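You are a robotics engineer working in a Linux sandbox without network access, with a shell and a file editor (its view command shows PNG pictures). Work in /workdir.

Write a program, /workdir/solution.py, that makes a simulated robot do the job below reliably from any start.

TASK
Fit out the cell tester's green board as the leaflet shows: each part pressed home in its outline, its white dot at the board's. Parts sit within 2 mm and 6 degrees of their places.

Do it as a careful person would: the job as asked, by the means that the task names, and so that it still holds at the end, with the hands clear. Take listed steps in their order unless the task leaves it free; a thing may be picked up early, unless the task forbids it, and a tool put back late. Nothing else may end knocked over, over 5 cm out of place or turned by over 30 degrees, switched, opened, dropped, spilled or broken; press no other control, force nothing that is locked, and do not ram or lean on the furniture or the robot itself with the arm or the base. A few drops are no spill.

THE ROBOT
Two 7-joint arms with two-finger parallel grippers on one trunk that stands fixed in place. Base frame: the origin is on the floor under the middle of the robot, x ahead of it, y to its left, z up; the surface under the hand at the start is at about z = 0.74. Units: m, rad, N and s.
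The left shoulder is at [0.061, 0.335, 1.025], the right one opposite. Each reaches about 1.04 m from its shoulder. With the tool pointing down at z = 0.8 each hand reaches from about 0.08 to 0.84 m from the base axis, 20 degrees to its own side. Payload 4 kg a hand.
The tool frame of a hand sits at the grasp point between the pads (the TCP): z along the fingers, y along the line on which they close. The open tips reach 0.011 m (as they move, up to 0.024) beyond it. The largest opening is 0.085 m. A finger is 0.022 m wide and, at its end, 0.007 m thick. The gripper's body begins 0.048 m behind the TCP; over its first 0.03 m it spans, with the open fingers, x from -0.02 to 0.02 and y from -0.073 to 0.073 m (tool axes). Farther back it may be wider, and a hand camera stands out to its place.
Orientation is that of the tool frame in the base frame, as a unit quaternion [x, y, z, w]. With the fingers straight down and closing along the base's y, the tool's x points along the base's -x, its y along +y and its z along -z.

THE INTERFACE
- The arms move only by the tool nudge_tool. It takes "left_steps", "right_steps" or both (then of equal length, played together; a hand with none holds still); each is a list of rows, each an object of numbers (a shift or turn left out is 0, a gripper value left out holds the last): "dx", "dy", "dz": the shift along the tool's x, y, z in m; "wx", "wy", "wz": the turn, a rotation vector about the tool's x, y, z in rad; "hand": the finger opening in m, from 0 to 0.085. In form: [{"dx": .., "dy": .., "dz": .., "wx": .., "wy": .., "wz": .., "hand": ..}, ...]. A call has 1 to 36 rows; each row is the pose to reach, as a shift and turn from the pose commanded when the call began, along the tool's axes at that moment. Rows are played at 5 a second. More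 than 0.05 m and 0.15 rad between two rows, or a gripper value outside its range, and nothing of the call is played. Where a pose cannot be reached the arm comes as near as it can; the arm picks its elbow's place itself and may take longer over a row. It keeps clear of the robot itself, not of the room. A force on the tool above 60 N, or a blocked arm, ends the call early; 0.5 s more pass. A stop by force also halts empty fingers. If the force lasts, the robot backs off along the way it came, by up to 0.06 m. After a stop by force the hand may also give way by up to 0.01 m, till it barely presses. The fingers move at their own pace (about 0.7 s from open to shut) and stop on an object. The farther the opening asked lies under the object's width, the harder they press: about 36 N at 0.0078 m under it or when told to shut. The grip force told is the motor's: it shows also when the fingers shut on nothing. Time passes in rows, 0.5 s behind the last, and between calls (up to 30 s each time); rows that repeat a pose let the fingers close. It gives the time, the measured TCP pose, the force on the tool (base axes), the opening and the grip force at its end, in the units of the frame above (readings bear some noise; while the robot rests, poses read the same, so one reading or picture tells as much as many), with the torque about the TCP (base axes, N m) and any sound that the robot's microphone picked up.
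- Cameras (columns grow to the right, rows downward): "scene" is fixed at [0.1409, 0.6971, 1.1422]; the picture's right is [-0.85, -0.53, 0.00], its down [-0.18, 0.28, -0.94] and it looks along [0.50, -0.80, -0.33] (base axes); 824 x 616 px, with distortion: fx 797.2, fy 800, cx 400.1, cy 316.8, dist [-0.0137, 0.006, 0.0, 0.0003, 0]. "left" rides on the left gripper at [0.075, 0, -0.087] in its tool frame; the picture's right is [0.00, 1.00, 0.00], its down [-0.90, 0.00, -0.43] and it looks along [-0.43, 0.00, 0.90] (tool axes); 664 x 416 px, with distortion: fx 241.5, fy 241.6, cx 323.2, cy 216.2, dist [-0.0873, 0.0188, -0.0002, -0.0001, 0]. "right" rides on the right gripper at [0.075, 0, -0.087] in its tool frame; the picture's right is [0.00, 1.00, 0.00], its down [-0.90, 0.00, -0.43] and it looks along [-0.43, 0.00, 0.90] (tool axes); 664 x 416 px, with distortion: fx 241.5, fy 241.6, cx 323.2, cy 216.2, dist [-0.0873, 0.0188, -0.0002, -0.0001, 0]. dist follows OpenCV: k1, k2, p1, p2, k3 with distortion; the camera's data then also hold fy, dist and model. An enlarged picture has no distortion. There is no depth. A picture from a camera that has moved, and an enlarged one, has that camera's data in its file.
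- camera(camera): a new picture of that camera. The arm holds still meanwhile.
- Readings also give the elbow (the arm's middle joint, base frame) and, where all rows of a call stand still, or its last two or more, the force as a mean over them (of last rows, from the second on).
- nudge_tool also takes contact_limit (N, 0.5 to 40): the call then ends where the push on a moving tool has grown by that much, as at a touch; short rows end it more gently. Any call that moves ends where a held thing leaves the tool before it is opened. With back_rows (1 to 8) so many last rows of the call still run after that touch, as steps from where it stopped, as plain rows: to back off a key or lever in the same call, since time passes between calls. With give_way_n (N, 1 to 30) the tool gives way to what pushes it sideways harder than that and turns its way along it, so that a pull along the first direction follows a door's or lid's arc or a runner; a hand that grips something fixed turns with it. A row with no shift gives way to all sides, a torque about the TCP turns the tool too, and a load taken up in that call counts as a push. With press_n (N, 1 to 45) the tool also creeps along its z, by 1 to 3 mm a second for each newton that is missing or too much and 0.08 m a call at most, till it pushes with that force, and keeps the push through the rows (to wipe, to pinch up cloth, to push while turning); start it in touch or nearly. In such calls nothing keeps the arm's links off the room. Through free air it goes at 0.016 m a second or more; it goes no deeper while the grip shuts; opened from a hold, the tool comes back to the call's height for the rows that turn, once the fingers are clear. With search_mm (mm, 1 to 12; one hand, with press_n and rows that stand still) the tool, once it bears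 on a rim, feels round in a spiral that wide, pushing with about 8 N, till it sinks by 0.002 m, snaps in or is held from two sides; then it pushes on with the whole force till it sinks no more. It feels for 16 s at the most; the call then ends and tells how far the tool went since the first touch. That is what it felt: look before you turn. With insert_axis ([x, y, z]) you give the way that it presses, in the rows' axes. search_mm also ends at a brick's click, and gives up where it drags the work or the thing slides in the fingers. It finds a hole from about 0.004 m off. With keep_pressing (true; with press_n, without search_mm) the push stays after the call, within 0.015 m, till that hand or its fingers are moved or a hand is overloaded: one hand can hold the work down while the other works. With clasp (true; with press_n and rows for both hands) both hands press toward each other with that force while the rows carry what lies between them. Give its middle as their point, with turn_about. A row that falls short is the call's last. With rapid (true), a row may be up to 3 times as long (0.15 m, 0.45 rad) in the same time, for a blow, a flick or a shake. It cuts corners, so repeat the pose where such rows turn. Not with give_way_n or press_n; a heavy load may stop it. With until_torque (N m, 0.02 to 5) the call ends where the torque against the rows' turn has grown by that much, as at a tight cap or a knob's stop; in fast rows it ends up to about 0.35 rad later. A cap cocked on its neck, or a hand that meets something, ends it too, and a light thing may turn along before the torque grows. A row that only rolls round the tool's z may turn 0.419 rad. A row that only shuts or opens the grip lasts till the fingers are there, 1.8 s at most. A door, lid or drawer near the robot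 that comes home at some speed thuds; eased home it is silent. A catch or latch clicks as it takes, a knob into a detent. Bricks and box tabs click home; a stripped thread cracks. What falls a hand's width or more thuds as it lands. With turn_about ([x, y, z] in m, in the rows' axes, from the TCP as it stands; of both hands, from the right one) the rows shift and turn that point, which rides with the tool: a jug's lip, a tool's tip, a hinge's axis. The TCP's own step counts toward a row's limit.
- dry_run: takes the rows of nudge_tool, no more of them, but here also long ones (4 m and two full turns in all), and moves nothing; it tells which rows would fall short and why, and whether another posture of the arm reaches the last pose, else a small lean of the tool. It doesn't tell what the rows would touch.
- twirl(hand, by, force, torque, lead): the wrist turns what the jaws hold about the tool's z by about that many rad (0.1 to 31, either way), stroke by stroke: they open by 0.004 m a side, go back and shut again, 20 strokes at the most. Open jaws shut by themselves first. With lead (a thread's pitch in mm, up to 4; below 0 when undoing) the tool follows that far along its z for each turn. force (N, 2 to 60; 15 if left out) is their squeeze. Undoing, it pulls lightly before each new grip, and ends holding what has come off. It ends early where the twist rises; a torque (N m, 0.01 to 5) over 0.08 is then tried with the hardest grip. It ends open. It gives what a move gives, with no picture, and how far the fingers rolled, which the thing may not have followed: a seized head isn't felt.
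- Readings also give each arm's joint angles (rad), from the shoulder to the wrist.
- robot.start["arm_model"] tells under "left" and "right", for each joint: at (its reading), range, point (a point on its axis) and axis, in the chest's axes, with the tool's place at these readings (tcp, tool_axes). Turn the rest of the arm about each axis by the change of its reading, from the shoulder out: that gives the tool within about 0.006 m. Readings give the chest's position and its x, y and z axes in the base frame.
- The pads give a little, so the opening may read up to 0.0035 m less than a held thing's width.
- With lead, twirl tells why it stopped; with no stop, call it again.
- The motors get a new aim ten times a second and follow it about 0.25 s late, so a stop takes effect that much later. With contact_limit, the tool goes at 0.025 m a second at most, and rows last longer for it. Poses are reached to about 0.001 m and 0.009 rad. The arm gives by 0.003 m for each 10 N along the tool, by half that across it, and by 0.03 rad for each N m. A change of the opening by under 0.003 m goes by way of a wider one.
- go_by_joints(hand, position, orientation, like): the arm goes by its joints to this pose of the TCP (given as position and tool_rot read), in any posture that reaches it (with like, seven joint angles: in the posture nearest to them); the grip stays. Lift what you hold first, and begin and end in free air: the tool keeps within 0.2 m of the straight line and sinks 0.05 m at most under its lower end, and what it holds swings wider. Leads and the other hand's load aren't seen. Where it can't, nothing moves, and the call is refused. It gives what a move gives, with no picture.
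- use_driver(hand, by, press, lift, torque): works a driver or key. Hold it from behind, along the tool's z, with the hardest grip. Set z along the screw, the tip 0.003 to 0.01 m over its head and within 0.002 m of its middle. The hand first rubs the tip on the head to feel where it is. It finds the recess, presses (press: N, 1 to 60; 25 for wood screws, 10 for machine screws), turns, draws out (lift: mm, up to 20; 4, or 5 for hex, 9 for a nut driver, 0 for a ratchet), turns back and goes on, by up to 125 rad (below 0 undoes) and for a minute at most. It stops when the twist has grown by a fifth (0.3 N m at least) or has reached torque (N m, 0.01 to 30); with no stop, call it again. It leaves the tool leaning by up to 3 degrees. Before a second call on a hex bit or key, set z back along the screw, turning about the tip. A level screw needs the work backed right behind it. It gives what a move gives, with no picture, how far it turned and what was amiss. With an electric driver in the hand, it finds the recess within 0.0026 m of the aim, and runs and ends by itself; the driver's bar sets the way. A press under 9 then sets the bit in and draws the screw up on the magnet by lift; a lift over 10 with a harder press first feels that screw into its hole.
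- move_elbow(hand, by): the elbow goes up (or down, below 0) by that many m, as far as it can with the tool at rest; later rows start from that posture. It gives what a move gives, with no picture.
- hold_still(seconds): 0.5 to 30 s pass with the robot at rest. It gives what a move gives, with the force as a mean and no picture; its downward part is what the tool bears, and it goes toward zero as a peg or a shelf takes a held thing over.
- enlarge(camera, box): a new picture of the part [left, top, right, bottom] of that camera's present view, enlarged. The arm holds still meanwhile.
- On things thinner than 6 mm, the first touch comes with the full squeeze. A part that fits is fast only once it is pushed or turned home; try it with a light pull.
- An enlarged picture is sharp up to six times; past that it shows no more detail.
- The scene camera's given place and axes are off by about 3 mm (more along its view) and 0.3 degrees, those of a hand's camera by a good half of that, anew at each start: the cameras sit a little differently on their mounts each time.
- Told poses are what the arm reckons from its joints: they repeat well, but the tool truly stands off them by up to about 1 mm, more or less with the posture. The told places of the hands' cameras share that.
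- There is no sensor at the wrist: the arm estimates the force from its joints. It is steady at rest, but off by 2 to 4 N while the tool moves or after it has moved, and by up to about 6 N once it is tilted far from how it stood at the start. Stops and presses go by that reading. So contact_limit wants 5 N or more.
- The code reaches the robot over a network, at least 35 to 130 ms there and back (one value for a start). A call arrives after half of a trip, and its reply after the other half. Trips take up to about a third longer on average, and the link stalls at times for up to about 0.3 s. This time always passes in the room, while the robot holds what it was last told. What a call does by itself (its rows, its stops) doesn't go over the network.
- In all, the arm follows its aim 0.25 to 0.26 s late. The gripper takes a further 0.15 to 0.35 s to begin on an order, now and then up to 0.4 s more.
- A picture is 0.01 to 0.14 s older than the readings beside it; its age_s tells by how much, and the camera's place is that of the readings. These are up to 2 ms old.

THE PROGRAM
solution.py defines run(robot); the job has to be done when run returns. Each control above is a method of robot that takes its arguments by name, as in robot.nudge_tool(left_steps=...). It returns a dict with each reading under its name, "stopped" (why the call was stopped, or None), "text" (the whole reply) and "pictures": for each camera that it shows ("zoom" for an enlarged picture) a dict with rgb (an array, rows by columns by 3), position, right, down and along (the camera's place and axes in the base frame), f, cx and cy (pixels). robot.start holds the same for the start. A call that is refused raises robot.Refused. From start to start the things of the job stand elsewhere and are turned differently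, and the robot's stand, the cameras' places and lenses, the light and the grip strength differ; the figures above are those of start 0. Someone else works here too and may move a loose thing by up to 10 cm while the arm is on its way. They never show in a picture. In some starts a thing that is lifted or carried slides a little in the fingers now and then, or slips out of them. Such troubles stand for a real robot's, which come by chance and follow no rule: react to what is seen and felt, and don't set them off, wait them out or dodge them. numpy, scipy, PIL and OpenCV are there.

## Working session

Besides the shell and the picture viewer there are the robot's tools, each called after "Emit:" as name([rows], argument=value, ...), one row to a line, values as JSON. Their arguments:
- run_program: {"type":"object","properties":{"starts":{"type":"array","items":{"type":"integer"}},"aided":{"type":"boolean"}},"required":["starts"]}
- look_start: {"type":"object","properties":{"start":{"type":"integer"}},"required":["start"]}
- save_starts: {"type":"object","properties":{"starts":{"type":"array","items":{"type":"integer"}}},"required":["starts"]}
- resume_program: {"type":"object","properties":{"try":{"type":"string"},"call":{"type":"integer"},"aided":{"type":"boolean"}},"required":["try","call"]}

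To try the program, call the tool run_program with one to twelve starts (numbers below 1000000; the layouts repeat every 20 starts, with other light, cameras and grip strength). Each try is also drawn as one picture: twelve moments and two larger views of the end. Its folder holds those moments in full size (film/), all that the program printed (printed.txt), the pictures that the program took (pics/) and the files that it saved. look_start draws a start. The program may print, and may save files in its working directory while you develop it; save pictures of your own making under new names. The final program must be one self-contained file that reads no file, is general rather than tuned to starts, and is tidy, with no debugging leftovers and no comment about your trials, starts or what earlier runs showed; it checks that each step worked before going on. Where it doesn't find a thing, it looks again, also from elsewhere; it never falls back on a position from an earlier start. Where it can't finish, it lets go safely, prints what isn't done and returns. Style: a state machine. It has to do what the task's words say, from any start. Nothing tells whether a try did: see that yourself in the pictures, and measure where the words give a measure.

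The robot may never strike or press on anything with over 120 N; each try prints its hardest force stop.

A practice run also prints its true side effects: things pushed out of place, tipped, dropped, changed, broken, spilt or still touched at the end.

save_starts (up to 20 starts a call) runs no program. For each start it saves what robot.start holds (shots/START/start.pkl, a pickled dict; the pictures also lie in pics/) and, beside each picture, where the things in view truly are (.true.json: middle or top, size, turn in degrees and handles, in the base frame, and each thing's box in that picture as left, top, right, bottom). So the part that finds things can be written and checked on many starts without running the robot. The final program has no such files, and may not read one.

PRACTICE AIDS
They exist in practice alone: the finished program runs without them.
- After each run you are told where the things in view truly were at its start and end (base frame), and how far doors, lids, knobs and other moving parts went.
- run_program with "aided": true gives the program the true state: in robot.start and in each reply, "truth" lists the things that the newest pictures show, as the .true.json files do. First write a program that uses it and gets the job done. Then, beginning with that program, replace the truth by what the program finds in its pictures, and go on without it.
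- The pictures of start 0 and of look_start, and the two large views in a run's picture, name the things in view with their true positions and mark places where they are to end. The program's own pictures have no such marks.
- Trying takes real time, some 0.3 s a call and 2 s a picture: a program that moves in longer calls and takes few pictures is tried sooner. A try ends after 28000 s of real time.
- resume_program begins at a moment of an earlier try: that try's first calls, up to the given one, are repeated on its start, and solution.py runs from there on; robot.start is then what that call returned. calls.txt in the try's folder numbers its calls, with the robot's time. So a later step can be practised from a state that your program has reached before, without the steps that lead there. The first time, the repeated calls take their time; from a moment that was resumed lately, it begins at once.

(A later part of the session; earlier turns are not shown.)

Emit:
run_program(starts=[0,1,2,3,4,5,6,7], aided=true)

```text
start 0: the program ran to its end; ended at 35 s after 43 calls; force stops 0; side effects: none; picture: runs/008_start0/film.png
truly, at the start (base frame, m): processor module middle [0.499, 0.014, 0.747], turned 107.0 degrees; relay middle [0.569, 0.118, 0.757], turned -147.0 degrees; charger card middle [0.718, 0.11, 0.763], turned -92.0 degrees; charger card middle [0.665, 0.25, 0.763], turned -92.0 degrees; terminal plug middle [0.543, -0.129, 0.746], turned -38.0 degrees; fuse middle [0.64, 0.345, 0.743], turned 25.0 degrees; buzzer middle [0.557, -0.018, 0.748], turned 26.0 degrees; display module middle [0.7, -0.326, 0.752], turned 108.0 degrees; radio module middle [0.578, -0.197, 0.746], turned 25.0 degrees; relay middle [0.738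, -0.473, 0.748], turned -176.0 degrees; charger card middle [0.66, -0.274, 0.763], turned -90.0 degrees; charger card middle [0.66, -0.348, 0.763], turned -90.0 degrees; terminal plug middle [0.594, -0.388, 0.756], turned -129.0 degrees; knurled knob middle [0.635, -0.504, 0.748], turned 164.0 degrees; first module board middle [0.663, 0.184, 0.747], turned -92.0 degrees; second module board middle [0.66, -0.34, 0.747], turned -90.0 degrees
truly, at the end (base frame, m): processor module middle [0.499, 0.014, 0.747], turned 107.0 degrees; relay middle [0.569, 0.118, 0.757], turned -147.0 degrees; charger card middle [0.718, 0.11, 0.763], turned -92.0 degrees; charger card middle [0.665, 0.25, 0.763], turned -92.0 degrees; terminal plug middle [0.543, -0.129, 0.746], turned -38.0 degrees; fuse middle [0.64, 0.345, 0.743], turned 25.0 degrees; buzzer middle [0.557, -0.018, 0.748], turned 26.0 degrees; display module middle [0.7, -0.326, 0.752], turned 108.0 degrees; radio module middle [0.578, -0.197, 0.746], turned 25.0 degrees; relay middle [0.738, -0.473, 0.748], turned -176.0 degrees; charger card middle [0.66, -0.274, 0.763], turned -90.0 degrees; charger card middle [0.66, -0.348, 0.763], turned -90.0 degrees; terminal plug middle [0.594, -0.388, 0.756], turned -129.0 degrees; knurled knob middle [0.635, -0.504, 0.748], turned 164.0 degrees; green main board middle [0.7, -0.07, 0.759], turned -90.0 degrees; first module board middle [0.663, 0.184, 0.747], turned -92.0 degrees
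left [ 0.55  1.14 -0.    2.36] [0.115, 0.536, -0.229, 1.466, 0.124, 1.15, 2.251]
left [0.72 1.67 0.   2.43] [0.148, 1.08, -0.19, 0.389, 0.171, 1.679, 2.396]
left [ 0.68  1.48 -0.    2.11] [0.588, 0.906, -0.246, 0.764, 0.194, 1.487, 2.028]
['left hand out of reach, approached as far as the arm can: row 5 (row 5: joint 4 at its end (1 is at the shoulder); short by 0.007 m and 0.035 rad)']
left [0.73 1.76 0.01 0.81] [0.592, 1.33, 0.239, 0.019, -0.23, 1.784, 0.815]
right [ 0.53  1.11 -0.    2.64] [-0.607, 0.71, -1.037, 1.513, 0.63, 1.278, 2.11]
right [ 0.72  1.65 -0.    2.63] [-0.147, 1.133, -0.841, 0.407, 0.754, 1.721, 2.461]
right [0.61 1.27 0.   2.32] [0.047, 0.864, -0.967, 1.173, 0.682, 1.421, 1.871]
right [ 0.67  1.34 -0.    0.98] [0.199, 1.047, -0.646, 0.815, 0.559, 1.407, 0.735]

start 1: the program ran to its end; ended at 38 s after 49 calls; force stops 0; side effects: none; picture: runs/008_start1/film.png
truly, at the start (base frame, m): processor module middle [0.496, 0.248, 0.749], turned -161.0 degrees; relay middle [0.791, 0.368, 0.751], turned -31.0 degrees; charger card middle [0.668, 0.228, 0.763], turned -90.0 degrees; charger card middle [0.61, 0.366, 0.763], turned -90.0 degrees; terminal plug middle [0.477, 0.363, 0.746], turned -34.0 degrees; fuse middle [0.493, 0.117, 0.743], turned 20.0 degrees; buzzer middle [0.538, 0.171, 0.747], turned 175.0 degrees; display module middle [0.523, -0.201, 0.752], turned 123.0 degrees; radio module middle [0.711, -0.249, 0.75], turned 168.0 degrees; relay middle [0.588, -0.113, 0.751], turned -2.0 degrees; charger card middle [0.61, -0.174, 0.763], turned -90.0 degrees; charger card middle [0.61, -0.248, 0.763], turned -90.0 degrees; terminal plug middle [0.617, -0.385, 0.746], turned 114.0 degrees; knurled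 knob middle [0.572, -0.349, 0.754], turned 33.0 degrees; second module board middle [0.61, -0.24, 0.747], turned -90.0 degrees; first module board middle [0.61, 0.3, 0.747], turned -90.0 degrees
truly, at the end (base frame, m): processor module middle [0.496, 0.248, 0.749], turned -161.0 degrees; relay middle [0.791, 0.368, 0.751], turned -31.0 degrees; charger card middle [0.668, 0.228, 0.763], turned -90.0 degrees; charger card middle [0.61, 0.366, 0.763], turned -90.0 degrees; terminal plug middle [0.477, 0.363, 0.746], turned -34.0 degrees; fuse middle [0.493, 0.117, 0.743], turned 20.0 degrees; buzzer middle [0.538, 0.171, 0.747], turned 175.0 degrees; display module middle [0.523, -0.201, 0.752], turned 123.0 degrees; radio module middle [0.711, -0.249, 0.75], turned 168.0 degrees; relay middle [0.588, -0.113, 0.751], turned -2.0 degrees; charger card middle [0.61, -0.174, 0.763], turned -90.0 degrees; charger card middle [0.61, -0.248, 0.763], turned -90.0 degrees; terminal plug middle [0.617, -0.385, 0.746], turned 114.0 degrees; knurled knob middle [0.572, -0.349, 0.754], turned 33.0 degrees; green main board middle [0.65, 0.03, 0.759], turned -90.0 degrees; second module board middle [0.61, -0.24, 0.747], turned -90.0 degrees
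left [ 0.49  1.06 -0.    2.55] [-0.155, 0.412, -0.312, 1.688, 0.141, 1.068, 2.416]
left [ 0.69  1.53 -0.    2.57] [-0.028, 0.942, -0.237, 0.684, 0.19, 1.531, 2.498]
left [0.59 1.22 0.   2.2 ] [0.401, 0.653, -0.337, 1.288, 0.216, 1.236, 2.049]
left [0.65 1.26 0.   0.72] [0.52, 0.894, 0.059, 0.991, -0.049, 1.258, 0.752]
left [ 0.65  1.25 -0.   -0.85] [0.67, 0.908, 0.414, 1.009, -0.339, 1.281, -0.654]
right [0.5  1.07 0.   2.42] [-0.305, 0.513, -0.761, 1.658, 0.382, 1.126, 2.065]
right [0.7  1.55 0.   2.49] [-0.028, 1.014, -0.623, 0.63, 0.515, 1.595, 2.3]
right [ 0.62  1.3  -0.    2.12] [0.367, 0.805, -0.67, 1.117, 0.475, 1.367, 1.817]
right [ 0.68  1.36 -0.    0.64] [0.469, 1.011, -0.33, 0.787, 0.283, 1.377, 0.513]
right [ 0.68  1.35  0.   -0.93] [0.571, 0.983, -0.019, 0.805, 0.014, 1.351, -0.932]

start 2: the program ran to its end; ended at 38 s after 50 calls; force stops 0; side effects: none; picture: runs/008_start2/film.png
truly, at the start (base frame, m): processor module middle [0.734, 0.279, 0.747], turned 58.0 degrees; relay middle [0.553, 0.012, 0.748], turned -21.0 degrees; charger card middle [0.668, 0.078, 0.763], turned -90.0 degrees; charger card middle [0.61, 0.216, 0.763], turned -90.0 degrees; terminal plug middle [0.463, 0.007, 0.746], turned 160.0 degrees; fuse middle [0.53, 0.136, 0.748], turned 14.0 degrees; buzzer middle [0.709, 0.222, 0.748], turned -86.0 degrees; display module middle [0.512, -0.373, 0.749], turned 98.0 degrees; radio module middle [0.487, -0.108, 0.746], turned 69.0 degrees; relay middle [0.629, -0.542, 0.751], turned -33.0 degrees; charger card middle [0.61, -0.324, 0.763], turned -90.0 degrees; charger card middle [0.61, -0.398, 0.763], turned -90.0 degrees; terminal plug middle [0.55, -0.253, 0.746], turned -74.0 degrees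; knurled knob middle [0.677, -0.511, 0.751], turned -7.0 degrees; first module board middle [0.61, 0.15, 0.747], turned -90.0 degrees; second module board middle [0.61, -0.39, 0.747], turned -90.0 degrees
truly, at the end (base frame, m): processor module middle [0.734, 0.279, 0.747], turned 58.0 degrees; relay middle [0.553, 0.012, 0.748], turned -21.0 degrees; charger card middle [0.668, 0.078, 0.763], turned -90.0 degrees; charger card middle [0.61, 0.216, 0.763], turned -90.0 degrees; terminal plug middle [0.463, 0.007, 0.746], turned 160.0 degrees; fuse middle [0.53, 0.136, 0.748], turned 14.0 degrees; buzzer middle [0.709, 0.222, 0.748], turned -86.0 degrees; display module middle [0.512, -0.373, 0.749], turned 98.0 degrees; radio module middle [0.487, -0.108, 0.746], turned 69.0 degrees; relay middle [0.629, -0.542, 0.751], turned -33.0 degrees; charger card middle [0.61, -0.324, 0.763], turned -90.0 degrees; charger card middle [0.61, -0.398, 0.763], turned -90.0 degrees; terminal plug middle [0.55, -0.253, 0.746], turned -74.0 degrees; knurled knob middle [0.677, -0.511, 0.751], turned -7.0 degrees; green main board middle [0.65, -0.12, 0.759], turned -90.0 degrees; second module board middle [0.61, -0.39, 0.747], turned -90.0 degrees
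left [ 0.52  1.1  -0.    2.22] [0.049, 0.522, -0.536, 1.567, 0.284, 1.133, 1.976]
left [0.71 1.63 0.   2.34] [0.178, 1.061, -0.44, 0.469, 0.382, 1.649, 2.241]
left [0.68 1.47 0.   2.  ] [0.627, 0.922, -0.471, 0.787, 0.377, 1.496, 1.834]
left [0.73 1.64 0.   0.53] [0.656, 1.237, -0.255, 0.255, 0.243, 1.653, 0.499]
left [ 0.73  1.65 -0.   -1.03] [0.668, 1.236, -0.129, 0.255, 0.122, 1.653, -1.049]
right [0.5  1.07 0.   2.76] [-0.812, 0.642, -1.091, 1.66, 0.597, 1.22, 2.201]
right [0.69 1.53 0.   2.71] [-0.318, 1.049, -0.876, 0.66, 0.73, 1.625, 2.442]
right [0.55 1.14 0.   2.36] [-0.12, 0.745, -1.023, 1.452, 0.642, 1.304, 1.84]
right [ 0.61  1.16 -0.    0.86] [0.096, 0.876, -0.574, 1.171, 0.461, 1.222, 0.565]
right [ 0.61  1.15  0.   -0.71] [0.26, 0.808, -0.204, 1.189, 0.161, 1.155, -0.817]

start 3: the program ran to its end; ended at 39 s after 51 calls; force stops 0; side effects: none; picture: runs/008_start3/film.png
truly, at the start (base frame, m): processor module middle [0.541, 0.286, 0.747], turned 7.0 degrees; relay middle [0.451, -0.19, 0.751], turned -14.0 degrees; charger card middle [0.65, 0.073, 0.763], turned -88.0 degrees; charger card middle [0.587, 0.209, 0.763], turned -88.0 degrees; terminal plug middle [0.529, -0.103, 0.746], turned -151.0 degrees; fuse middle [0.576, 0.102, 0.748], turned 175.0 degrees; buzzer middle [0.601, 0.255, 0.748], turned -10.0 degrees; display module middle [0.685, -0.355, 0.753], turned -117.0 degrees; radio module middle [0.516, -0.192, 0.746], turned -173.0 degrees; relay middle [0.745, -0.475, 0.751], turned -71.0 degrees; charger card middle [0.601, -0.333, 0.763], turned -92.0 degrees; charger card middle [0.598, -0.407, 0.763], turned -92.0 degrees; terminal plug middle [0.425, -0.136, 0.746], turned -38.0 degrees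; knurled knob middle [0.631, -0.425, 0.754], turned 131.0 degrees; first module board middle [0.589, 0.143, 0.747], turned -88.0 degrees; green main board middle [0.65, -0.12, 0.759], turned -90.0 degrees
truly, at the end (base frame, m): processor module middle [0.541, 0.286, 0.747], turned 7.0 degrees; relay middle [0.451, -0.19, 0.751], turned -14.0 degrees; charger card middle [0.65, 0.073, 0.763], turned -88.0 degrees; charger card middle [0.587, 0.209, 0.763], turned -88.0 degrees; terminal plug middle [0.529, -0.103, 0.746], turned -151.0 degrees; fuse middle [0.576, 0.102, 0.748], turned 175.0 degrees; buzzer middle [0.601, 0.255, 0.748], turned -10.0 degrees; display module middle [0.685, -0.355, 0.753], turned -117.0 degrees; radio module middle [0.516, -0.192, 0.746], turned -173.0 degrees; relay middle [0.745, -0.475, 0.751], turned -71.0 degrees; charger card middle [0.601, -0.333, 0.763], turned -92.0 degrees; charger card middle [0.598, -0.407, 0.763], turned -92.0 degrees; terminal plug middle [0.425, -0.136, 0.746], turned -38.0 degrees; knurled knob middle [0.631, -0.425, 0.754], turned 131.0 degrees; green main board middle [0.65, -0.12, 0.759], turned -90.0 degrees; first module board middle [0.589, 0.143, 0.747], turned -88.0 degrees
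left [0.52 1.11 0.   2.22] [-0.014, 0.545, -0.637, 1.564, 0.344, 1.154, 1.922]
left [ 0.71  1.63 -0.    2.35] [0.164, 1.07, -0.524, 0.468, 0.454, 1.656, 2.227]
left [0.68 1.46 0.   2.  ] [0.609, 0.935, -0.545, 0.78, 0.438, 1.508, 1.806]
left [ 0.73  1.67 -0.    0.54] [0.653, 1.253, -0.323, 0.229, 0.307, 1.672, 0.494]
left [ 0.73  1.66 -0.   -1.04] [0.665, 1.246, -0.197, 0.236, 0.188, 1.663, -1.065]
right [0.49 1.06 0.   2.76] [-0.74, 0.564, -0.922, 1.669, 0.48, 1.157, 2.313]
right [0.69 1.53 0.   2.71] [-0.29, 1.026, -0.744, 0.654, 0.616, 1.604, 2.485]
right [ 0.55  1.14 -0.    2.35] [-0.058, 0.682, -0.873, 1.454, 0.538, 1.253, 1.918]
right [0.61 1.15 0.   0.86] [0.164, 0.841, -0.412, 1.178, 0.325, 1.187, 0.651]
right [ 0.61  1.15  0.   -0.71] [0.339, 0.799, -0.049, 1.192, 0.037, 1.148, -0.735]

start 4: the program ran to its end; ended at 34 s after 43 calls; force stops 0; side effects: none; picture: runs/008_start4/film.png
truly, at the start (base frame, m): processor module middle [0.618, 0.427, 0.749], turned -42.0 degrees; relay middle [0.553, 0.299, 0.751], turned -74.0 degrees; charger card middle [0.718, 0.228, 0.763], turned -90.0 degrees; charger card middle [0.66, 0.366, 0.763], turned -90.0 degrees; terminal plug middle [0.697, 0.274, 0.752], turned 178.0 degrees; fuse middle [0.642, 0.204, 0.748], turned -134.0 degrees; buzzer middle [0.77, 0.443, 0.748], turned 121.0 degrees; display module middle [0.53, -0.28, 0.746], turned 81.0 degrees; radio module middle [0.648, -0.334, 0.752], turned 5.0 degrees; relay middle [0.64, -0.388, 0.751], turned -79.0 degrees; charger card middle [0.66, -0.174, 0.763], turned -90.0 degrees; charger card middle [0.66, -0.248, 0.763], turned -90.0 degrees; terminal plug middle [0.589, -0.245, 0.752], turned 70.0 degrees;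 knurled knob middle [0.502, -0.181, 0.748], turned 172.0 degrees; second module board middle [0.66, -0.24, 0.747], turned -90.0 degrees; green main board middle [0.7, 0.03, 0.759], turned -90.0 degrees
truly, at the end (base frame, m): processor module middle [0.618, 0.427, 0.749], turned -42.0 degrees; relay middle [0.553, 0.299, 0.751], turned -74.0 degrees; charger card middle [0.718, 0.228, 0.763], turned -90.0 degrees; charger card middle [0.66, 0.366, 0.763], turned -90.0 degrees; terminal plug middle [0.697, 0.274, 0.752], turned 178.0 degrees; fuse middle [0.642, 0.204, 0.748], turned -134.0 degrees; buzzer middle [0.77, 0.443, 0.748], turned 121.0 degrees; display module middle [0.53, -0.28, 0.746], turned 81.0 degrees; radio module middle [0.648, -0.334, 0.752], turned 5.0 degrees; relay middle [0.64, -0.388, 0.751], turned -79.0 degrees; charger card middle [0.66, -0.174, 0.763], turned -90.0 degrees; charger card middle [0.66, -0.248, 0.763], turned -90.0 degrees; terminal plug middle [0.589, -0.245, 0.752], turned 70.0 degrees; knurled knob middle [0.502, -0.181, 0.748], turned 172.0 degrees; green main board middle [0.7, 0.03, 0.759], turned -90.0 degrees; cell tester leaflet middle [0.954, 0.001, 0.873], turned -106.0 degrees
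left [0.53 1.12 0.   2.56] [-0.564, 0.78, -1.164, 1.506, 0.728, 1.339, 1.955]
left [ 0.72  1.68 -0.    2.58] [-0.094, 1.159, -0.969, 0.382, 0.873, 1.752, 2.396]
left [0.63 1.31 0.01 2.25] [0.126, 0.942, -1.066, 1.08, 0.796, 1.506, 1.782]
left [ 0.69  1.41 -0.    0.93] [0.26, 1.127, -0.775, 0.677, 0.682, 1.501, 0.681]
right [0.54 1.13 0.   2.44] [-0.105, 0.55, -0.456, 1.492, 0.253, 1.155, 2.227]
right [0.73 1.71 0.   2.5 ] [0.07, 1.114, -0.374, 0.335, 0.335, 1.712, 2.429]
right [ 0.66  1.4  -0.    2.17] [0.454, 0.857, -0.429, 0.916, 0.33, 1.421, 1.997]
right [ 0.72  1.56 -0.    0.86] [0.504, 1.164, -0.197, 0.424, 0.182, 1.56, 0.812]

start 5: the program ran to its end; ended at 29 s after 43 calls; force stops 0; side effects: none; picture: runs/008_start5/film.png
truly, at the start (base frame, m): processor module middle [0.552, 0.172, 0.747], turned 74.0 degrees; relay middle [0.619, 0.05, 0.751], turned -158.0 degrees; charger card middle [0.778, 0.091, 0.763], turned -92.0 degrees; charger card middle [0.724, 0.231, 0.763], turned -92.0 degrees; terminal plug middle [0.688, 0.165, 0.752], turned -58.0 degrees; fuse middle [0.609, -0.032, 0.743], turned 132.0 degrees; buzzer middle [0.654, 0.02, 0.748], turned 12.0 degrees; display module middle [0.559, -0.285, 0.746], turned 27.0 degrees; radio module middle [0.861, -0.365, 0.746], turned 78.0 degrees; relay middle [0.574, -0.397, 0.751], turned 62.0 degrees; charger card middle [0.724, -0.329, 0.763], turned -92.0 degrees; charger card middle [0.722, -0.403, 0.763], turned -92.0 degrees; terminal plug middle [0.635, -0.093, 0.746], turned 13.0 degrees; knurled knob middle [0.718, -0.365, 0.754], turned -89.0 degrees; first module board middle [0.722, 0.165, 0.747], turned -92.0 degrees
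truly, at the end (base frame, m): processor module middle [0.552, 0.172, 0.747], turned 74.0 degrees; relay middle [0.619, 0.05, 0.751], turned -158.0 degrees; charger card middle [0.778, 0.091, 0.763], turned -92.0 degrees; charger card middle [0.724, 0.231, 0.763], turned -92.0 degrees; terminal plug middle [0.688, 0.165, 0.752], turned -58.0 degrees; fuse middle [0.609, -0.032, 0.743], turned 132.0 degrees; buzzer middle [0.654, 0.02, 0.748], turned 12.0 degrees; display module middle [0.559, -0.285, 0.746], turned 27.0 degrees; radio module middle [0.861, -0.365, 0.746], turned 78.0 degrees; relay middle [0.574, -0.397, 0.751], turned 62.0 degrees; charger card middle [0.724, -0.329, 0.763], turned -92.0 degrees; charger card middle [0.722, -0.403, 0.763], turned -92.0 degrees; terminal plug middle [0.635, -0.093, 0.746], turned 13.0 degrees; knurled knob middle [0.718, -0.365, 0.754], turned -89.0 degrees; green main board middle [0.75, -0.12, 0.759], turned -90.0 degrees; second module board middle [0.722, -0.395, 0.747], turned -92.0 degrees
left [ 0.61  1.26 -0.    2.29] [0.157, 0.696, -0.326, 1.201, 0.216, 1.278, 2.145]
left [ 0.72  1.67 -0.    2.39] [0.183, 1.082, -0.288, 0.394, 0.251, 1.681, 2.328]
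left [0.72 1.67 0.   2.11] [0.634, 1.082, -0.297, 0.4, 0.267, 1.676, 2.042]
['left hand out of reach, approached as far as the arm can: row 2 (row 2: joint 4 at its end (1 is at the shoulder); short by 0.027 m and 0.105 rad)']
['left hand out of reach, approached as far as the arm can: row 1 (row 1: joint 4 at its end (1 is at the shoulder); short by 0.007 m and 0.07 rad)']
left [ 0.73  1.81 -0.    1.93] [0.66, 1.267, -0.265, 0.021, 0.264, 1.845, 1.93]
right [0.58 1.21 0.   2.73] [-0.497, 0.716, -0.723, 1.307, 0.468, 1.288, 2.384]
right [0.72 1.69 0.   2.7 ] [-0.175, 1.121, -0.613, 0.365, 0.55, 1.717, 2.58]
right [ 0.63  1.32 -0.    2.43] [0.061, 0.838, -0.702, 1.066, 0.513, 1.395, 2.122]
right [0.7  1.48 0.   1.08] [0.215, 1.11, -0.398, 0.578, 0.356, 1.494, 0.965]

start 6: the program ran to its end; ended at 38 s after 50 calls; force stops 0; side effects: none; picture: runs/008_start6/film.png
truly, at the start (base frame, m): processor module middle [0.509, 0.036, 0.747], turned 17.0 degrees; relay middle [0.62, 0.334, 0.748], turned -39.0 degrees; charger card middle [0.668, 0.128, 0.763], turned -90.0 degrees; charger card middle [0.61, 0.266, 0.763], turned -90.0 degrees; terminal plug middle [0.731, 0.307, 0.746], turned 102.0 degrees; fuse middle [0.679, 0.231, 0.748], turned -13.0 degrees; buzzer middle [0.481, -0.102, 0.748], turned 100.0 degrees; display module middle [0.527, -0.284, 0.753], turned 33.0 degrees; radio module middle [0.509, -0.023, 0.746], turned -138.0 degrees; relay middle [0.735, -0.347, 0.751], turned -149.0 degrees; charger card middle [0.595, -0.269, 0.763], turned -87.0 degrees; charger card middle [0.599, -0.343, 0.763], turned -87.0 degrees; terminal plug middle [0.522, -0.075, 0.746], turned 80.0 degrees; knurled knob middle [0.454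, -0.28, 0.748], turned 177.0 degrees; second module board middle [0.598, -0.335, 0.747], turned -87.0 degrees; green main board middle [0.65, -0.07, 0.759], turned -90.0 degrees
truly, at the end (base frame, m): processor module middle [0.509, 0.036, 0.747], turned 17.0 degrees; relay middle [0.62, 0.334, 0.748], turned -39.0 degrees; charger card middle [0.668, 0.128, 0.763], turned -90.0 degrees; charger card middle [0.61, 0.266, 0.763], turned -90.0 degrees; terminal plug middle [0.731, 0.307, 0.746], turned 102.0 degrees; fuse middle [0.679, 0.231, 0.748], turned -13.0 degrees; buzzer middle [0.481, -0.102, 0.748], turned 100.0 degrees; display module middle [0.527, -0.284, 0.753], turned 33.0 degrees; radio module middle [0.509, -0.023, 0.746], turned -138.0 degrees; relay middle [0.735, -0.347, 0.751], turned -149.0 degrees; charger card middle [0.595, -0.269, 0.763], turned -87.0 degrees; charger card middle [0.599, -0.343, 0.763], turned -87.0 degrees; terminal plug middle [0.522, -0.075, 0.746], turned 80.0 degrees; knurled knob middle [0.454, -0.28, 0.748], turned 177.0 degrees; green main board middle [0.65, -0.07, 0.759], turned -90.0 degrees; second module board middle [0.598, -0.335, 0.747], turned -87.0 degrees
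left [ 0.51  1.08 -0.    2.33] [-0.044, 0.475, -0.492, 1.628, 0.243, 1.101, 2.107]
left [ 0.7   1.58 -0.    2.42] [0.094, 1.012, -0.408, 0.571, 0.342, 1.6, 2.309]
left [0.64 1.35 0.   2.06] [0.532, 0.82, -0.463, 0.998, 0.342, 1.388, 1.864]
left [ 0.7   1.46 -0.    0.59] [0.585, 1.075, -0.154, 0.616, 0.134, 1.459, 0.546]
left [ 0.7   1.44 -0.   -0.97] [0.654, 1.058, 0.103, 0.641, -0.093, 1.442, -0.937]
right [ 0.49  1.05 -0.    2.64] [-0.599, 0.522, -0.853, 1.688, 0.429, 1.127, 2.243]
right [0.69 1.51 0.   2.64] [-0.213, 1.002, -0.693, 0.691, 0.567, 1.574, 2.414]
right [0.57 1.19 0.   2.27] [0.089, 0.714, -0.799, 1.358, 0.508, 1.281, 1.881]
right [0.63 1.21 0.   0.78] [0.279, 0.88, -0.361, 1.079, 0.291, 1.23, 0.604]
right [ 0.63  1.21 -0.   -0.8 ] [0.447, 0.846, 0.014, 1.087, -0.01, 1.208, -0.789]

start 7: the program ran to its end; ended at 41 s after 49 calls; force stops 0; side effects: none; picture: runs/008_start7/film.png
truly, at the start (base frame, m): processor module middle [0.645, 0.373, 0.749], turned 124.0 degrees; relay middle [0.44, 0.086, 0.751], turned 62.0 degrees; charger card middle [0.618, 0.178, 0.763], turned -90.0 degrees; charger card middle [0.56, 0.316, 0.763], turned -90.0 degrees; terminal plug middle [0.544, 0.287, 0.752], turned 139.0 degrees; fuse middle [0.541, 0.395, 0.743], turned -6.0 degrees; buzzer middle [0.475, 0.155, 0.754], turned -135.0 degrees; display module middle [0.555, -0.46, 0.746], turned -89.0 degrees; radio module middle [0.67, -0.272, 0.746], turned 129.0 degrees; relay middle [0.442, -0.242, 0.751], turned 75.0 degrees; charger card middle [0.56, -0.224, 0.763], turned -90.0 degrees; charger card middle [0.56, -0.298, 0.763], turned -90.0 degrees; terminal plug middle [0.612, -0.258, 0.752], turned 160.0 degrees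; knurled knob middle [0.692, -0.223, 0.748], turned -126.0 degrees; first module board middle [0.56, 0.25, 0.747], turned -90.0 degrees; green main board middle [0.6, -0.02, 0.759], turned -90.0 degrees
truly, at the end (base frame, m): processor module middle [0.645, 0.373, 0.749], turned 124.0 degrees; relay middle [0.44, 0.086, 0.751], turned 62.0 degrees; charger card middle [0.618, 0.178, 0.763], turned -90.0 degrees; charger card middle [0.56, 0.316, 0.763], turned -90.0 degrees; terminal plug middle [0.544, 0.287, 0.752], turned 139.0 degrees; fuse middle [0.541, 0.395, 0.743], turned -6.0 degrees; buzzer middle [0.475, 0.155, 0.754], turned -135.0 degrees; display module middle [0.555, -0.46, 0.746], turned -89.0 degrees; radio module middle [0.67, -0.272, 0.746], turned 129.0 degrees; relay middle [0.442, -0.242, 0.751], turned 75.0 degrees; charger card middle [0.56, -0.224, 0.763], turned -90.0 degrees; charger card middle [0.56, -0.298, 0.763], turned -90.0 degrees; terminal plug middle [0.612, -0.258, 0.752], turned 160.0 degrees; knurled knob middle [0.692, -0.223, 0.748], turned -126.0 degrees; green main board middle [0.6, -0.02, 0.759], turned -90.0 degrees; first module board middle [0.56, 0.25, 0.747], turned -90.0 degrees
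left [0.45 1.01 0.   2.41] [-0.452, 0.449, -0.918, 1.815, 0.405, 1.077, 2.007]
left [0.65 1.38 0.   2.49] [-0.157, 0.897, -0.747, 0.96, 0.564, 1.464, 2.183]
left [0.58 1.2  0.   2.07] [0.293, 0.738, -0.817, 1.319, 0.538, 1.302, 1.676]
left [0.63 1.21 0.   0.61] [0.44, 0.888, -0.386, 1.07, 0.316, 1.237, 0.421]
left [ 0.63  1.21 -0.   -0.96] [0.586, 0.85, -0.044, 1.084, 0.031, 1.206, -0.977]
right [0.45 1.   0.   2.52] [-0.38, 0.351, -0.63, 1.843, 0.237, 1.021, 2.274]
right [0.65 1.36 0.   2.56] [-0.157, 0.833, -0.525, 0.993, 0.382, 1.401, 2.337]
right [ 0.56  1.16 -0.01  2.13] [0.309, 0.625, -0.609, 1.419, 0.372, 1.213, 1.831]
right [0.61 1.15 0.   0.67] [0.461, 0.806, -0.183, 1.19, 0.14, 1.154, 0.574]
right [ 0.61  1.16  0.   -0.9 ] [0.648, 0.799, 0.194, 1.194, -0.155, 1.164, -0.801]
```

```bash
cd /workdir && ls && wc -l src/*.py dev/*.py && cat src/00_head.py src/10_geometry.py src/20_shape.py
```

```text
dev
pics
runs
shots
solution.py
src
start0
v
   10 src/00_head.py
  129 src/10_geometry.py
  143 src/20_shape.py
  123 src/30_kit.py
  138 src/40_view.py
  205 src/50_arm.py
   83 dev/base.py
   33 dev/e1.py
   38 dev/e2.py
   41 dev/e3.py
   22 dev/e4.py
   43 dev/e5.py
   49 dev/lib.py
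   26 dev/m1.py
   50 dev/m2.py
   24 dev/m3.py
   59 dev/m4.py
   13 dev/m5.py
   18 dev/m6.py
   12 dev/mont.py
   12 dev/u.py
 1271 total
"""Fits out the cell tester's green board."""

import functools
import itertools
import math

import cv2
import numpy as np
from scipy.spatial.transform import Rotation

# ---------------------------------------------------------------- geometry

MM = 0.001
DEG = math.pi / 180
EX, EY, EZ = np.eye(3)


def unit(v):
    v = np.asarray(v, float)
    return v / np.maximum(np.linalg.norm(v, axis=-1, keepdims=True), 1e-12)


def turn(vector):
    return Rotation.from_rotvec(vector).as_matrix()


def turn_vector(matrix):
    return Rotation.from_matrix(matrix).as_rotvec()


def frame(rotation=None, position=(0, 0, 0)):
    pose = np.eye(4)
    if rotation is not None:
        pose[:3, :3] = rotation
    pose[:3, 3] = position
    return pose


def inverse(pose):
    return frame(pose[:3, :3].T, -pose[:3, :3].T @ pose[:3, 3])


def apply(pose, points):
    return np.asarray(points, float) @ pose[:3, :3].T + pose[:3, 3]


def shifted(pose, by):
    return frame(pose[:3, :3], pose[:3, 3] + by)


def turned(pose, vector, about):
    rotation = turn(vector)
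    return frame(rotation, about - rotation @ about) @ pose


def swing(a, b):
    """The shortest turn that takes direction a to direction b, as a rotation vector."""
    axis = np.cross(a, b)
    sine = np.linalg.norm(axis)
    if sine < 1e-9:
        return np.zeros(3) if a @ b > 0 else math.pi * unit(np.cross(a, [0.3, 0.5, 0.8]))
    return axis / sine * math.atan2(sine, a @ b)


def gap(a, b):
    """Distance and angle between two poses."""
    return np.linalg.norm(a[:3, 3] - b[:3, 3]), np.linalg.norm(turn_vector(a[:3, :3].T @ b[:3, :3]))


class Boxes:
    """A set of oriented boxes."""

    def __init__(self, poses=(), halves=()):
        self.poses = np.reshape(poses, (-1, 4, 4)).astype(float)
        self.halves = np.reshape(halves, (-1, 3)).astype(float)

    @staticmethod
    def between(*corner_pairs):
        """Boxes along the axes, from pairs of opposite corners in mm."""
        pairs = np.array(corner_pairs, float) * MM
        return Boxes([frame(None, p.mean(0)) for p in pairs], abs(pairs[:, 1] - pairs[:, 0]) / 2)

    def __len__(self):
        return len(self.halves)

    def __add__(self, other):
        return Boxes(np.concatenate([self.poses, other.poses]), np.concatenate([self.halves, other.halves]))

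    def __getitem__(self, chosen):
        return Boxes(self.poses[chosen], self.halves[chosen])

    def at(self, pose):
        return Boxes(pose @ self.poses, self.halves)

    def grown(self, by):
        return Boxes(self.poses, np.maximum(self.halves + by, 1e-5))

    def corners(self):
        signs = np.array(list(itertools.product((-1, 1), repeat=3)))
        local = signs * self.halves[:, None]
        return local @ self.poses[:, :3, :3].transpose(0, 2, 1) + self.poses[:, None, :3, 3]

    def distances(self, points):
        """Distance of each point to each box."""
        local = (np.reshape(points, (1, -1, 3)) - self.poses[:, None, :3, 3]) @ self.poses[:, :3, :3]
        return np.linalg.norm(np.maximum(abs(local) - self.halves[:, None], 0), axis=-1).T

    def near(self, point, radius):
        return self[self.distances(point)[0] < radius] if len(self) else self

    def hide(self, points, eye):
        """Tells for each point whether a box lies between it and the eye."""
        if not len(self) or not len(points):
            return np.zeros(len(points), bool)
        axes, centres = self.poses[:, :3, :3], self.poses[:, None, :3, 3]
        start = (points[None] - centres) @ axes
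        ray = (eye - centres) @ axes - start
        ray[abs(ray) < 1e-12] = 1e-12
        middle, reach = -start / ray, self.halves[:, None] / abs(ray)
        enter, leave = (middle - reach).max(2), (middle + reach).min(2)
        return ((enter < leave) & (leave > 0) & (enter < 1)).any(0)

    def clearance(self, other, enough=0.03):
        """A lower bound of the distance to another set of boxes; below 0 where they overlap."""
        if not len(self) or not len(other):
            return enough
        near = other.distances(self.poses[:, :3, 3]) < (np.linalg.norm(self.halves, axis=1) + enough)[:, None]
        i, j = np.nonzero(near)
        if not len(i):
            return enough
        a, b = self.poses[i, :3, :3].transpose(0, 2, 1), other.poses[j, :3, :3].transpose(0, 2, 1)
        crossed = np.cross(a[:, :, None], b[:, None] + 1e-5).reshape(-1, 9, 3)
        axes = np.concatenate([a, b, unit(crossed)], 1)
        apart = abs(axes @ (other.poses[j, :3, 3] - self.poses[i, :3, 3])[..., None])
        apart -= abs(axes @ a.transpose(0, 2, 1)) @ self.halves[i][..., None]
        apart -= abs(axes @ b.transpose(0, 2, 1)) @ other.halves[j][..., None]
        return min(enough, apart.max(1).min())


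# ---------------------------------------------------------------- models of things

LINE = 2


class Shape:
    """What a thing looks like: points on its edges and on its faces, and the boxes that fill it.

    It is built in mm. An edge row holds the point, its tangent, the normals of the two faces that
    meet there, the radius of the rounding, the side (for the outline of a round body), and the
    contrast (+1 for a light mark, -1 for a dark one, LINE for a thin light line, 0 for an edge).
    """

    def __init__(self, step=1.0):
        self.step = step
        self.edges = np.zeros((0, 15))
        self.skin = np.zeros((0, 6))
        self.colours = np.zeros(0, "U8")
        self.solid = Boxes()
        self.blades = Boxes()

    def add_edge(self, points, tangent, a, b, radius=0.0, side=0, contrast=0):
        columns = [np.broadcast_to(c, points.shape) for c in (points * MM, tangent, a, b, (radius * MM, side, contrast))]
        self.edges = np.vstack([self.edges, np.hstack(columns)])

    def add_skin(self, points, normal, colour):
        rows = np.hstack([points * MM, np.broadcast_to(normal, points.shape)])
        self.skin = np.vstack([self.skin, rows])
        self.colours = np.concatenate([self.colours, [colour] * len(rows)])

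    def ticks(self, length, step=None):
        count = max(1, round(length / (step or self.step) + 0.0137))
        return (np.arange(count) + 0.5) / count

    def along(self, start, end):
        start, end = np.array(start, float), np.array(end, float)
        return start + self.ticks(np.linalg.norm(end - start))[:, None] * (end - start)

    def patch(self, centre, u, v):
        a, b = np.meshgrid(*[2 * self.ticks(2 * np.linalg.norm(w), 1.3 * self.step) - 1 for w in (u, v)])
        return centre + a.reshape(-1, 1) * u + b.reshape(-1, 1) * v

    def box(self, centre, size, colour, radius=0.0, foot=True):
        """A box on its foot's middle; without foot, the edges round its foot are left out."""
        half = np.array(size, float) / 2
        centre = np.array(centre, float) + half[2] * EZ
        core = half - radius
        for k in range(3):
            t, a, b = np.roll(np.eye(3), -k, 0)
            for sa, sb in itertools.product((-1, 1), repeat=2):
                if foot or min(sa * a[2], sb * b[2]) >= 0:
                    middle = centre + (sa * a + sb * b) * core
                    self.add_edge(self.along(middle - t * core, middle + t * core), t, sa * a, sb * b, radius)
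            for sign in (-1, 1):
                self.add_skin(self.patch(centre + sign * t * half, a * core, b * core), sign * t, colour)
        self.solid += Boxes(frame(None, centre * MM), half * MM)
        return self

    def ring(self, radius):
        angles = 2 * math.pi * self.ticks(max(2 * math.pi * radius, 8 * self.step))
        return np.stack([np.cos(angles), np.sin(angles), 0 * angles], 1)

    def drum(self, foot, diameter, height, colour, radius=0.0):
        foot, r = np.array(foot, float), diameter / 2
        out = self.ring(r)
        for z, sign in ((radius, -1), (height - radius, 1)):
            self.add_edge(foot + z * EZ + (r - radius) * out, np.cross(EZ, out), sign * EZ, out, radius)
            face = self.patch(np.zeros(3), r * EX, r * EY)
            face = face[np.linalg.norm(face, axis=1) < 0.9 * r]
            self.add_skin(foot + (z + sign * radius) * EZ + face, sign * EZ, colour)
        for side in (-1, 1):
            self.add_edge(self.along(foot + radius * EZ, foot + (height - radius) * EZ), EZ, EX, EX, r, side)
        for z in self.ticks(height, 1.5 * self.step) * height:
            self.add_skin(foot + z * EZ + r * out, out, colour)
        half = np.array([r * math.cos(math.pi / 12), r * math.sin(math.pi / 12), height / 2]) * MM
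        for k in range(6):
            self.solid += Boxes(frame(turn(EZ * k * math.pi / 6), (foot + height / 2 * EZ) * MM), half)
        return self

    def pins(self, count, y, length=6.0):
        for x in (np.arange(count) - (count - 1) / 2) * 2.54:
            line = self.along((x, y, -length), (x, y, 0))
            for side in (-1, 1):
                self.add_edge(line, EZ, EX, EX, 0.38, side)
            self.add_edge(np.array([[x, y, -length]]), EX, -EZ, EY)
            self.add_edge(np.array([[x, y, -length]]), EX, -EZ, -EY)
            self.add_skin(line, np.zeros(3), "gold")
        self.blades += Boxes.between(((-1.27 * count + 0.6, y - 0.7, -length), (1.27 * count - 0.6, y + 0.7, 0)))
        return self

    def unpaint(self, centre, reach):
        kept = (abs(self.skin[:, :3] / MM - centre) > reach).any(1)
        self.skin, self.colours = self.skin[kept], self.colours[kept]

    def dot(self, centre, diameter, colour="white", sign=1):
        """A round mark on a face that looks up, or down for sign -1."""
        centre, out = np.array(centre, float), self.ring(diameter / 2)
        self.add_edge(centre + diameter / 2 * out, np.cross(sign * EZ, out), sign * EZ, sign * EZ,
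                      contrast=-1 if colour == "black" else 1)
        self.unpaint(centre, (diameter / 2 + 0.2, diameter / 2 + 0.2, 0.1))
        self.add_skin(centre + diameter / 4 * out[:1 + int(diameter > 2) * len(out)], sign * EZ, colour)
        return self

    def panel(self, centre, u, v, contrast, colour=None, corner=0.0):
        """A rectangular mark with the half sides u and v; it looks along u x v."""
        centre, u, v = (np.array(w, float) for w in (centre, u, v))
        normal = unit(np.cross(u, v))
        for a, b in ((u, v), (v, -u), (-u, -v), (-v, u)):
            reach = b - corner * unit(b)
            self.add_edge(self.along(centre + a - reach, centre + a + reach), unit(b), normal, normal, contrast=contrast)
        if colour:
            self.unpaint(centre, abs(u) + abs(v) + 0.2)
            self.add_skin(self.patch(centre, 0.8 * u, 0.8 * v), normal, colour)
        return self

    def outline(self, eye):
        """The edge points that face an eye: their rows, places, and the directions across them."""
        points, tangents, a, b = (self.edges[:, k:k + 3] for k in (0, 3, 6, 9))
        radius, side, contrast = self.edges[:, 12:].T
        ray = unit(eye - points)
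        faces_a, faces_b = (a * ray).sum(1), (b * ray).sum(1)
        across = unit(np.cross(tangents, ray))
        rim = (faces_a > 0) != (faces_b > 0)
        across *= np.where(side != 0, side, np.where(rim, np.sign((across * (a + b)).sum(1)), 1))[:, None]
        rim |= side != 0
        points = points + radius[:, None] * np.where(rim[:, None], across, unit(a + b))
        seen = rim | (np.minimum(faces_a, faces_b) > np.where(contrast != 0, 0.2, 0.08))
        seen &= abs((tangents * ray).sum(1)) < 0.97
        rows = np.flatnonzero(seen)
        lift = 0.1 * MM + 0.5 * np.minimum(radius[rows], MM)[:, None]
        outward = np.where(rim[:, None], across, unit(a + b))[rows]
        rows = rows[~self.solid.hide(points[rows] + lift * outward + 0.3 * MM * ray[rows], eye)]
        return rows, points[rows], across[rows], rim[rows]

    def surface(self, eye):
        """The face points that an eye sees, with their colours and how squarely they face it."""
        points, normals = self.skin[:, :3], self.skin[:, 3:]
        facing = np.where(normals.any(1), (normals * unit(eye - points)).sum(1), 0.5)
        rows = np.flatnonzero(facing > 0.15)
        rows = rows[~self.solid.hide(points[rows] + 0.15 * MM * normals[rows], eye)]
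        return points[rows], self.colours[rows], facing[rows]
```

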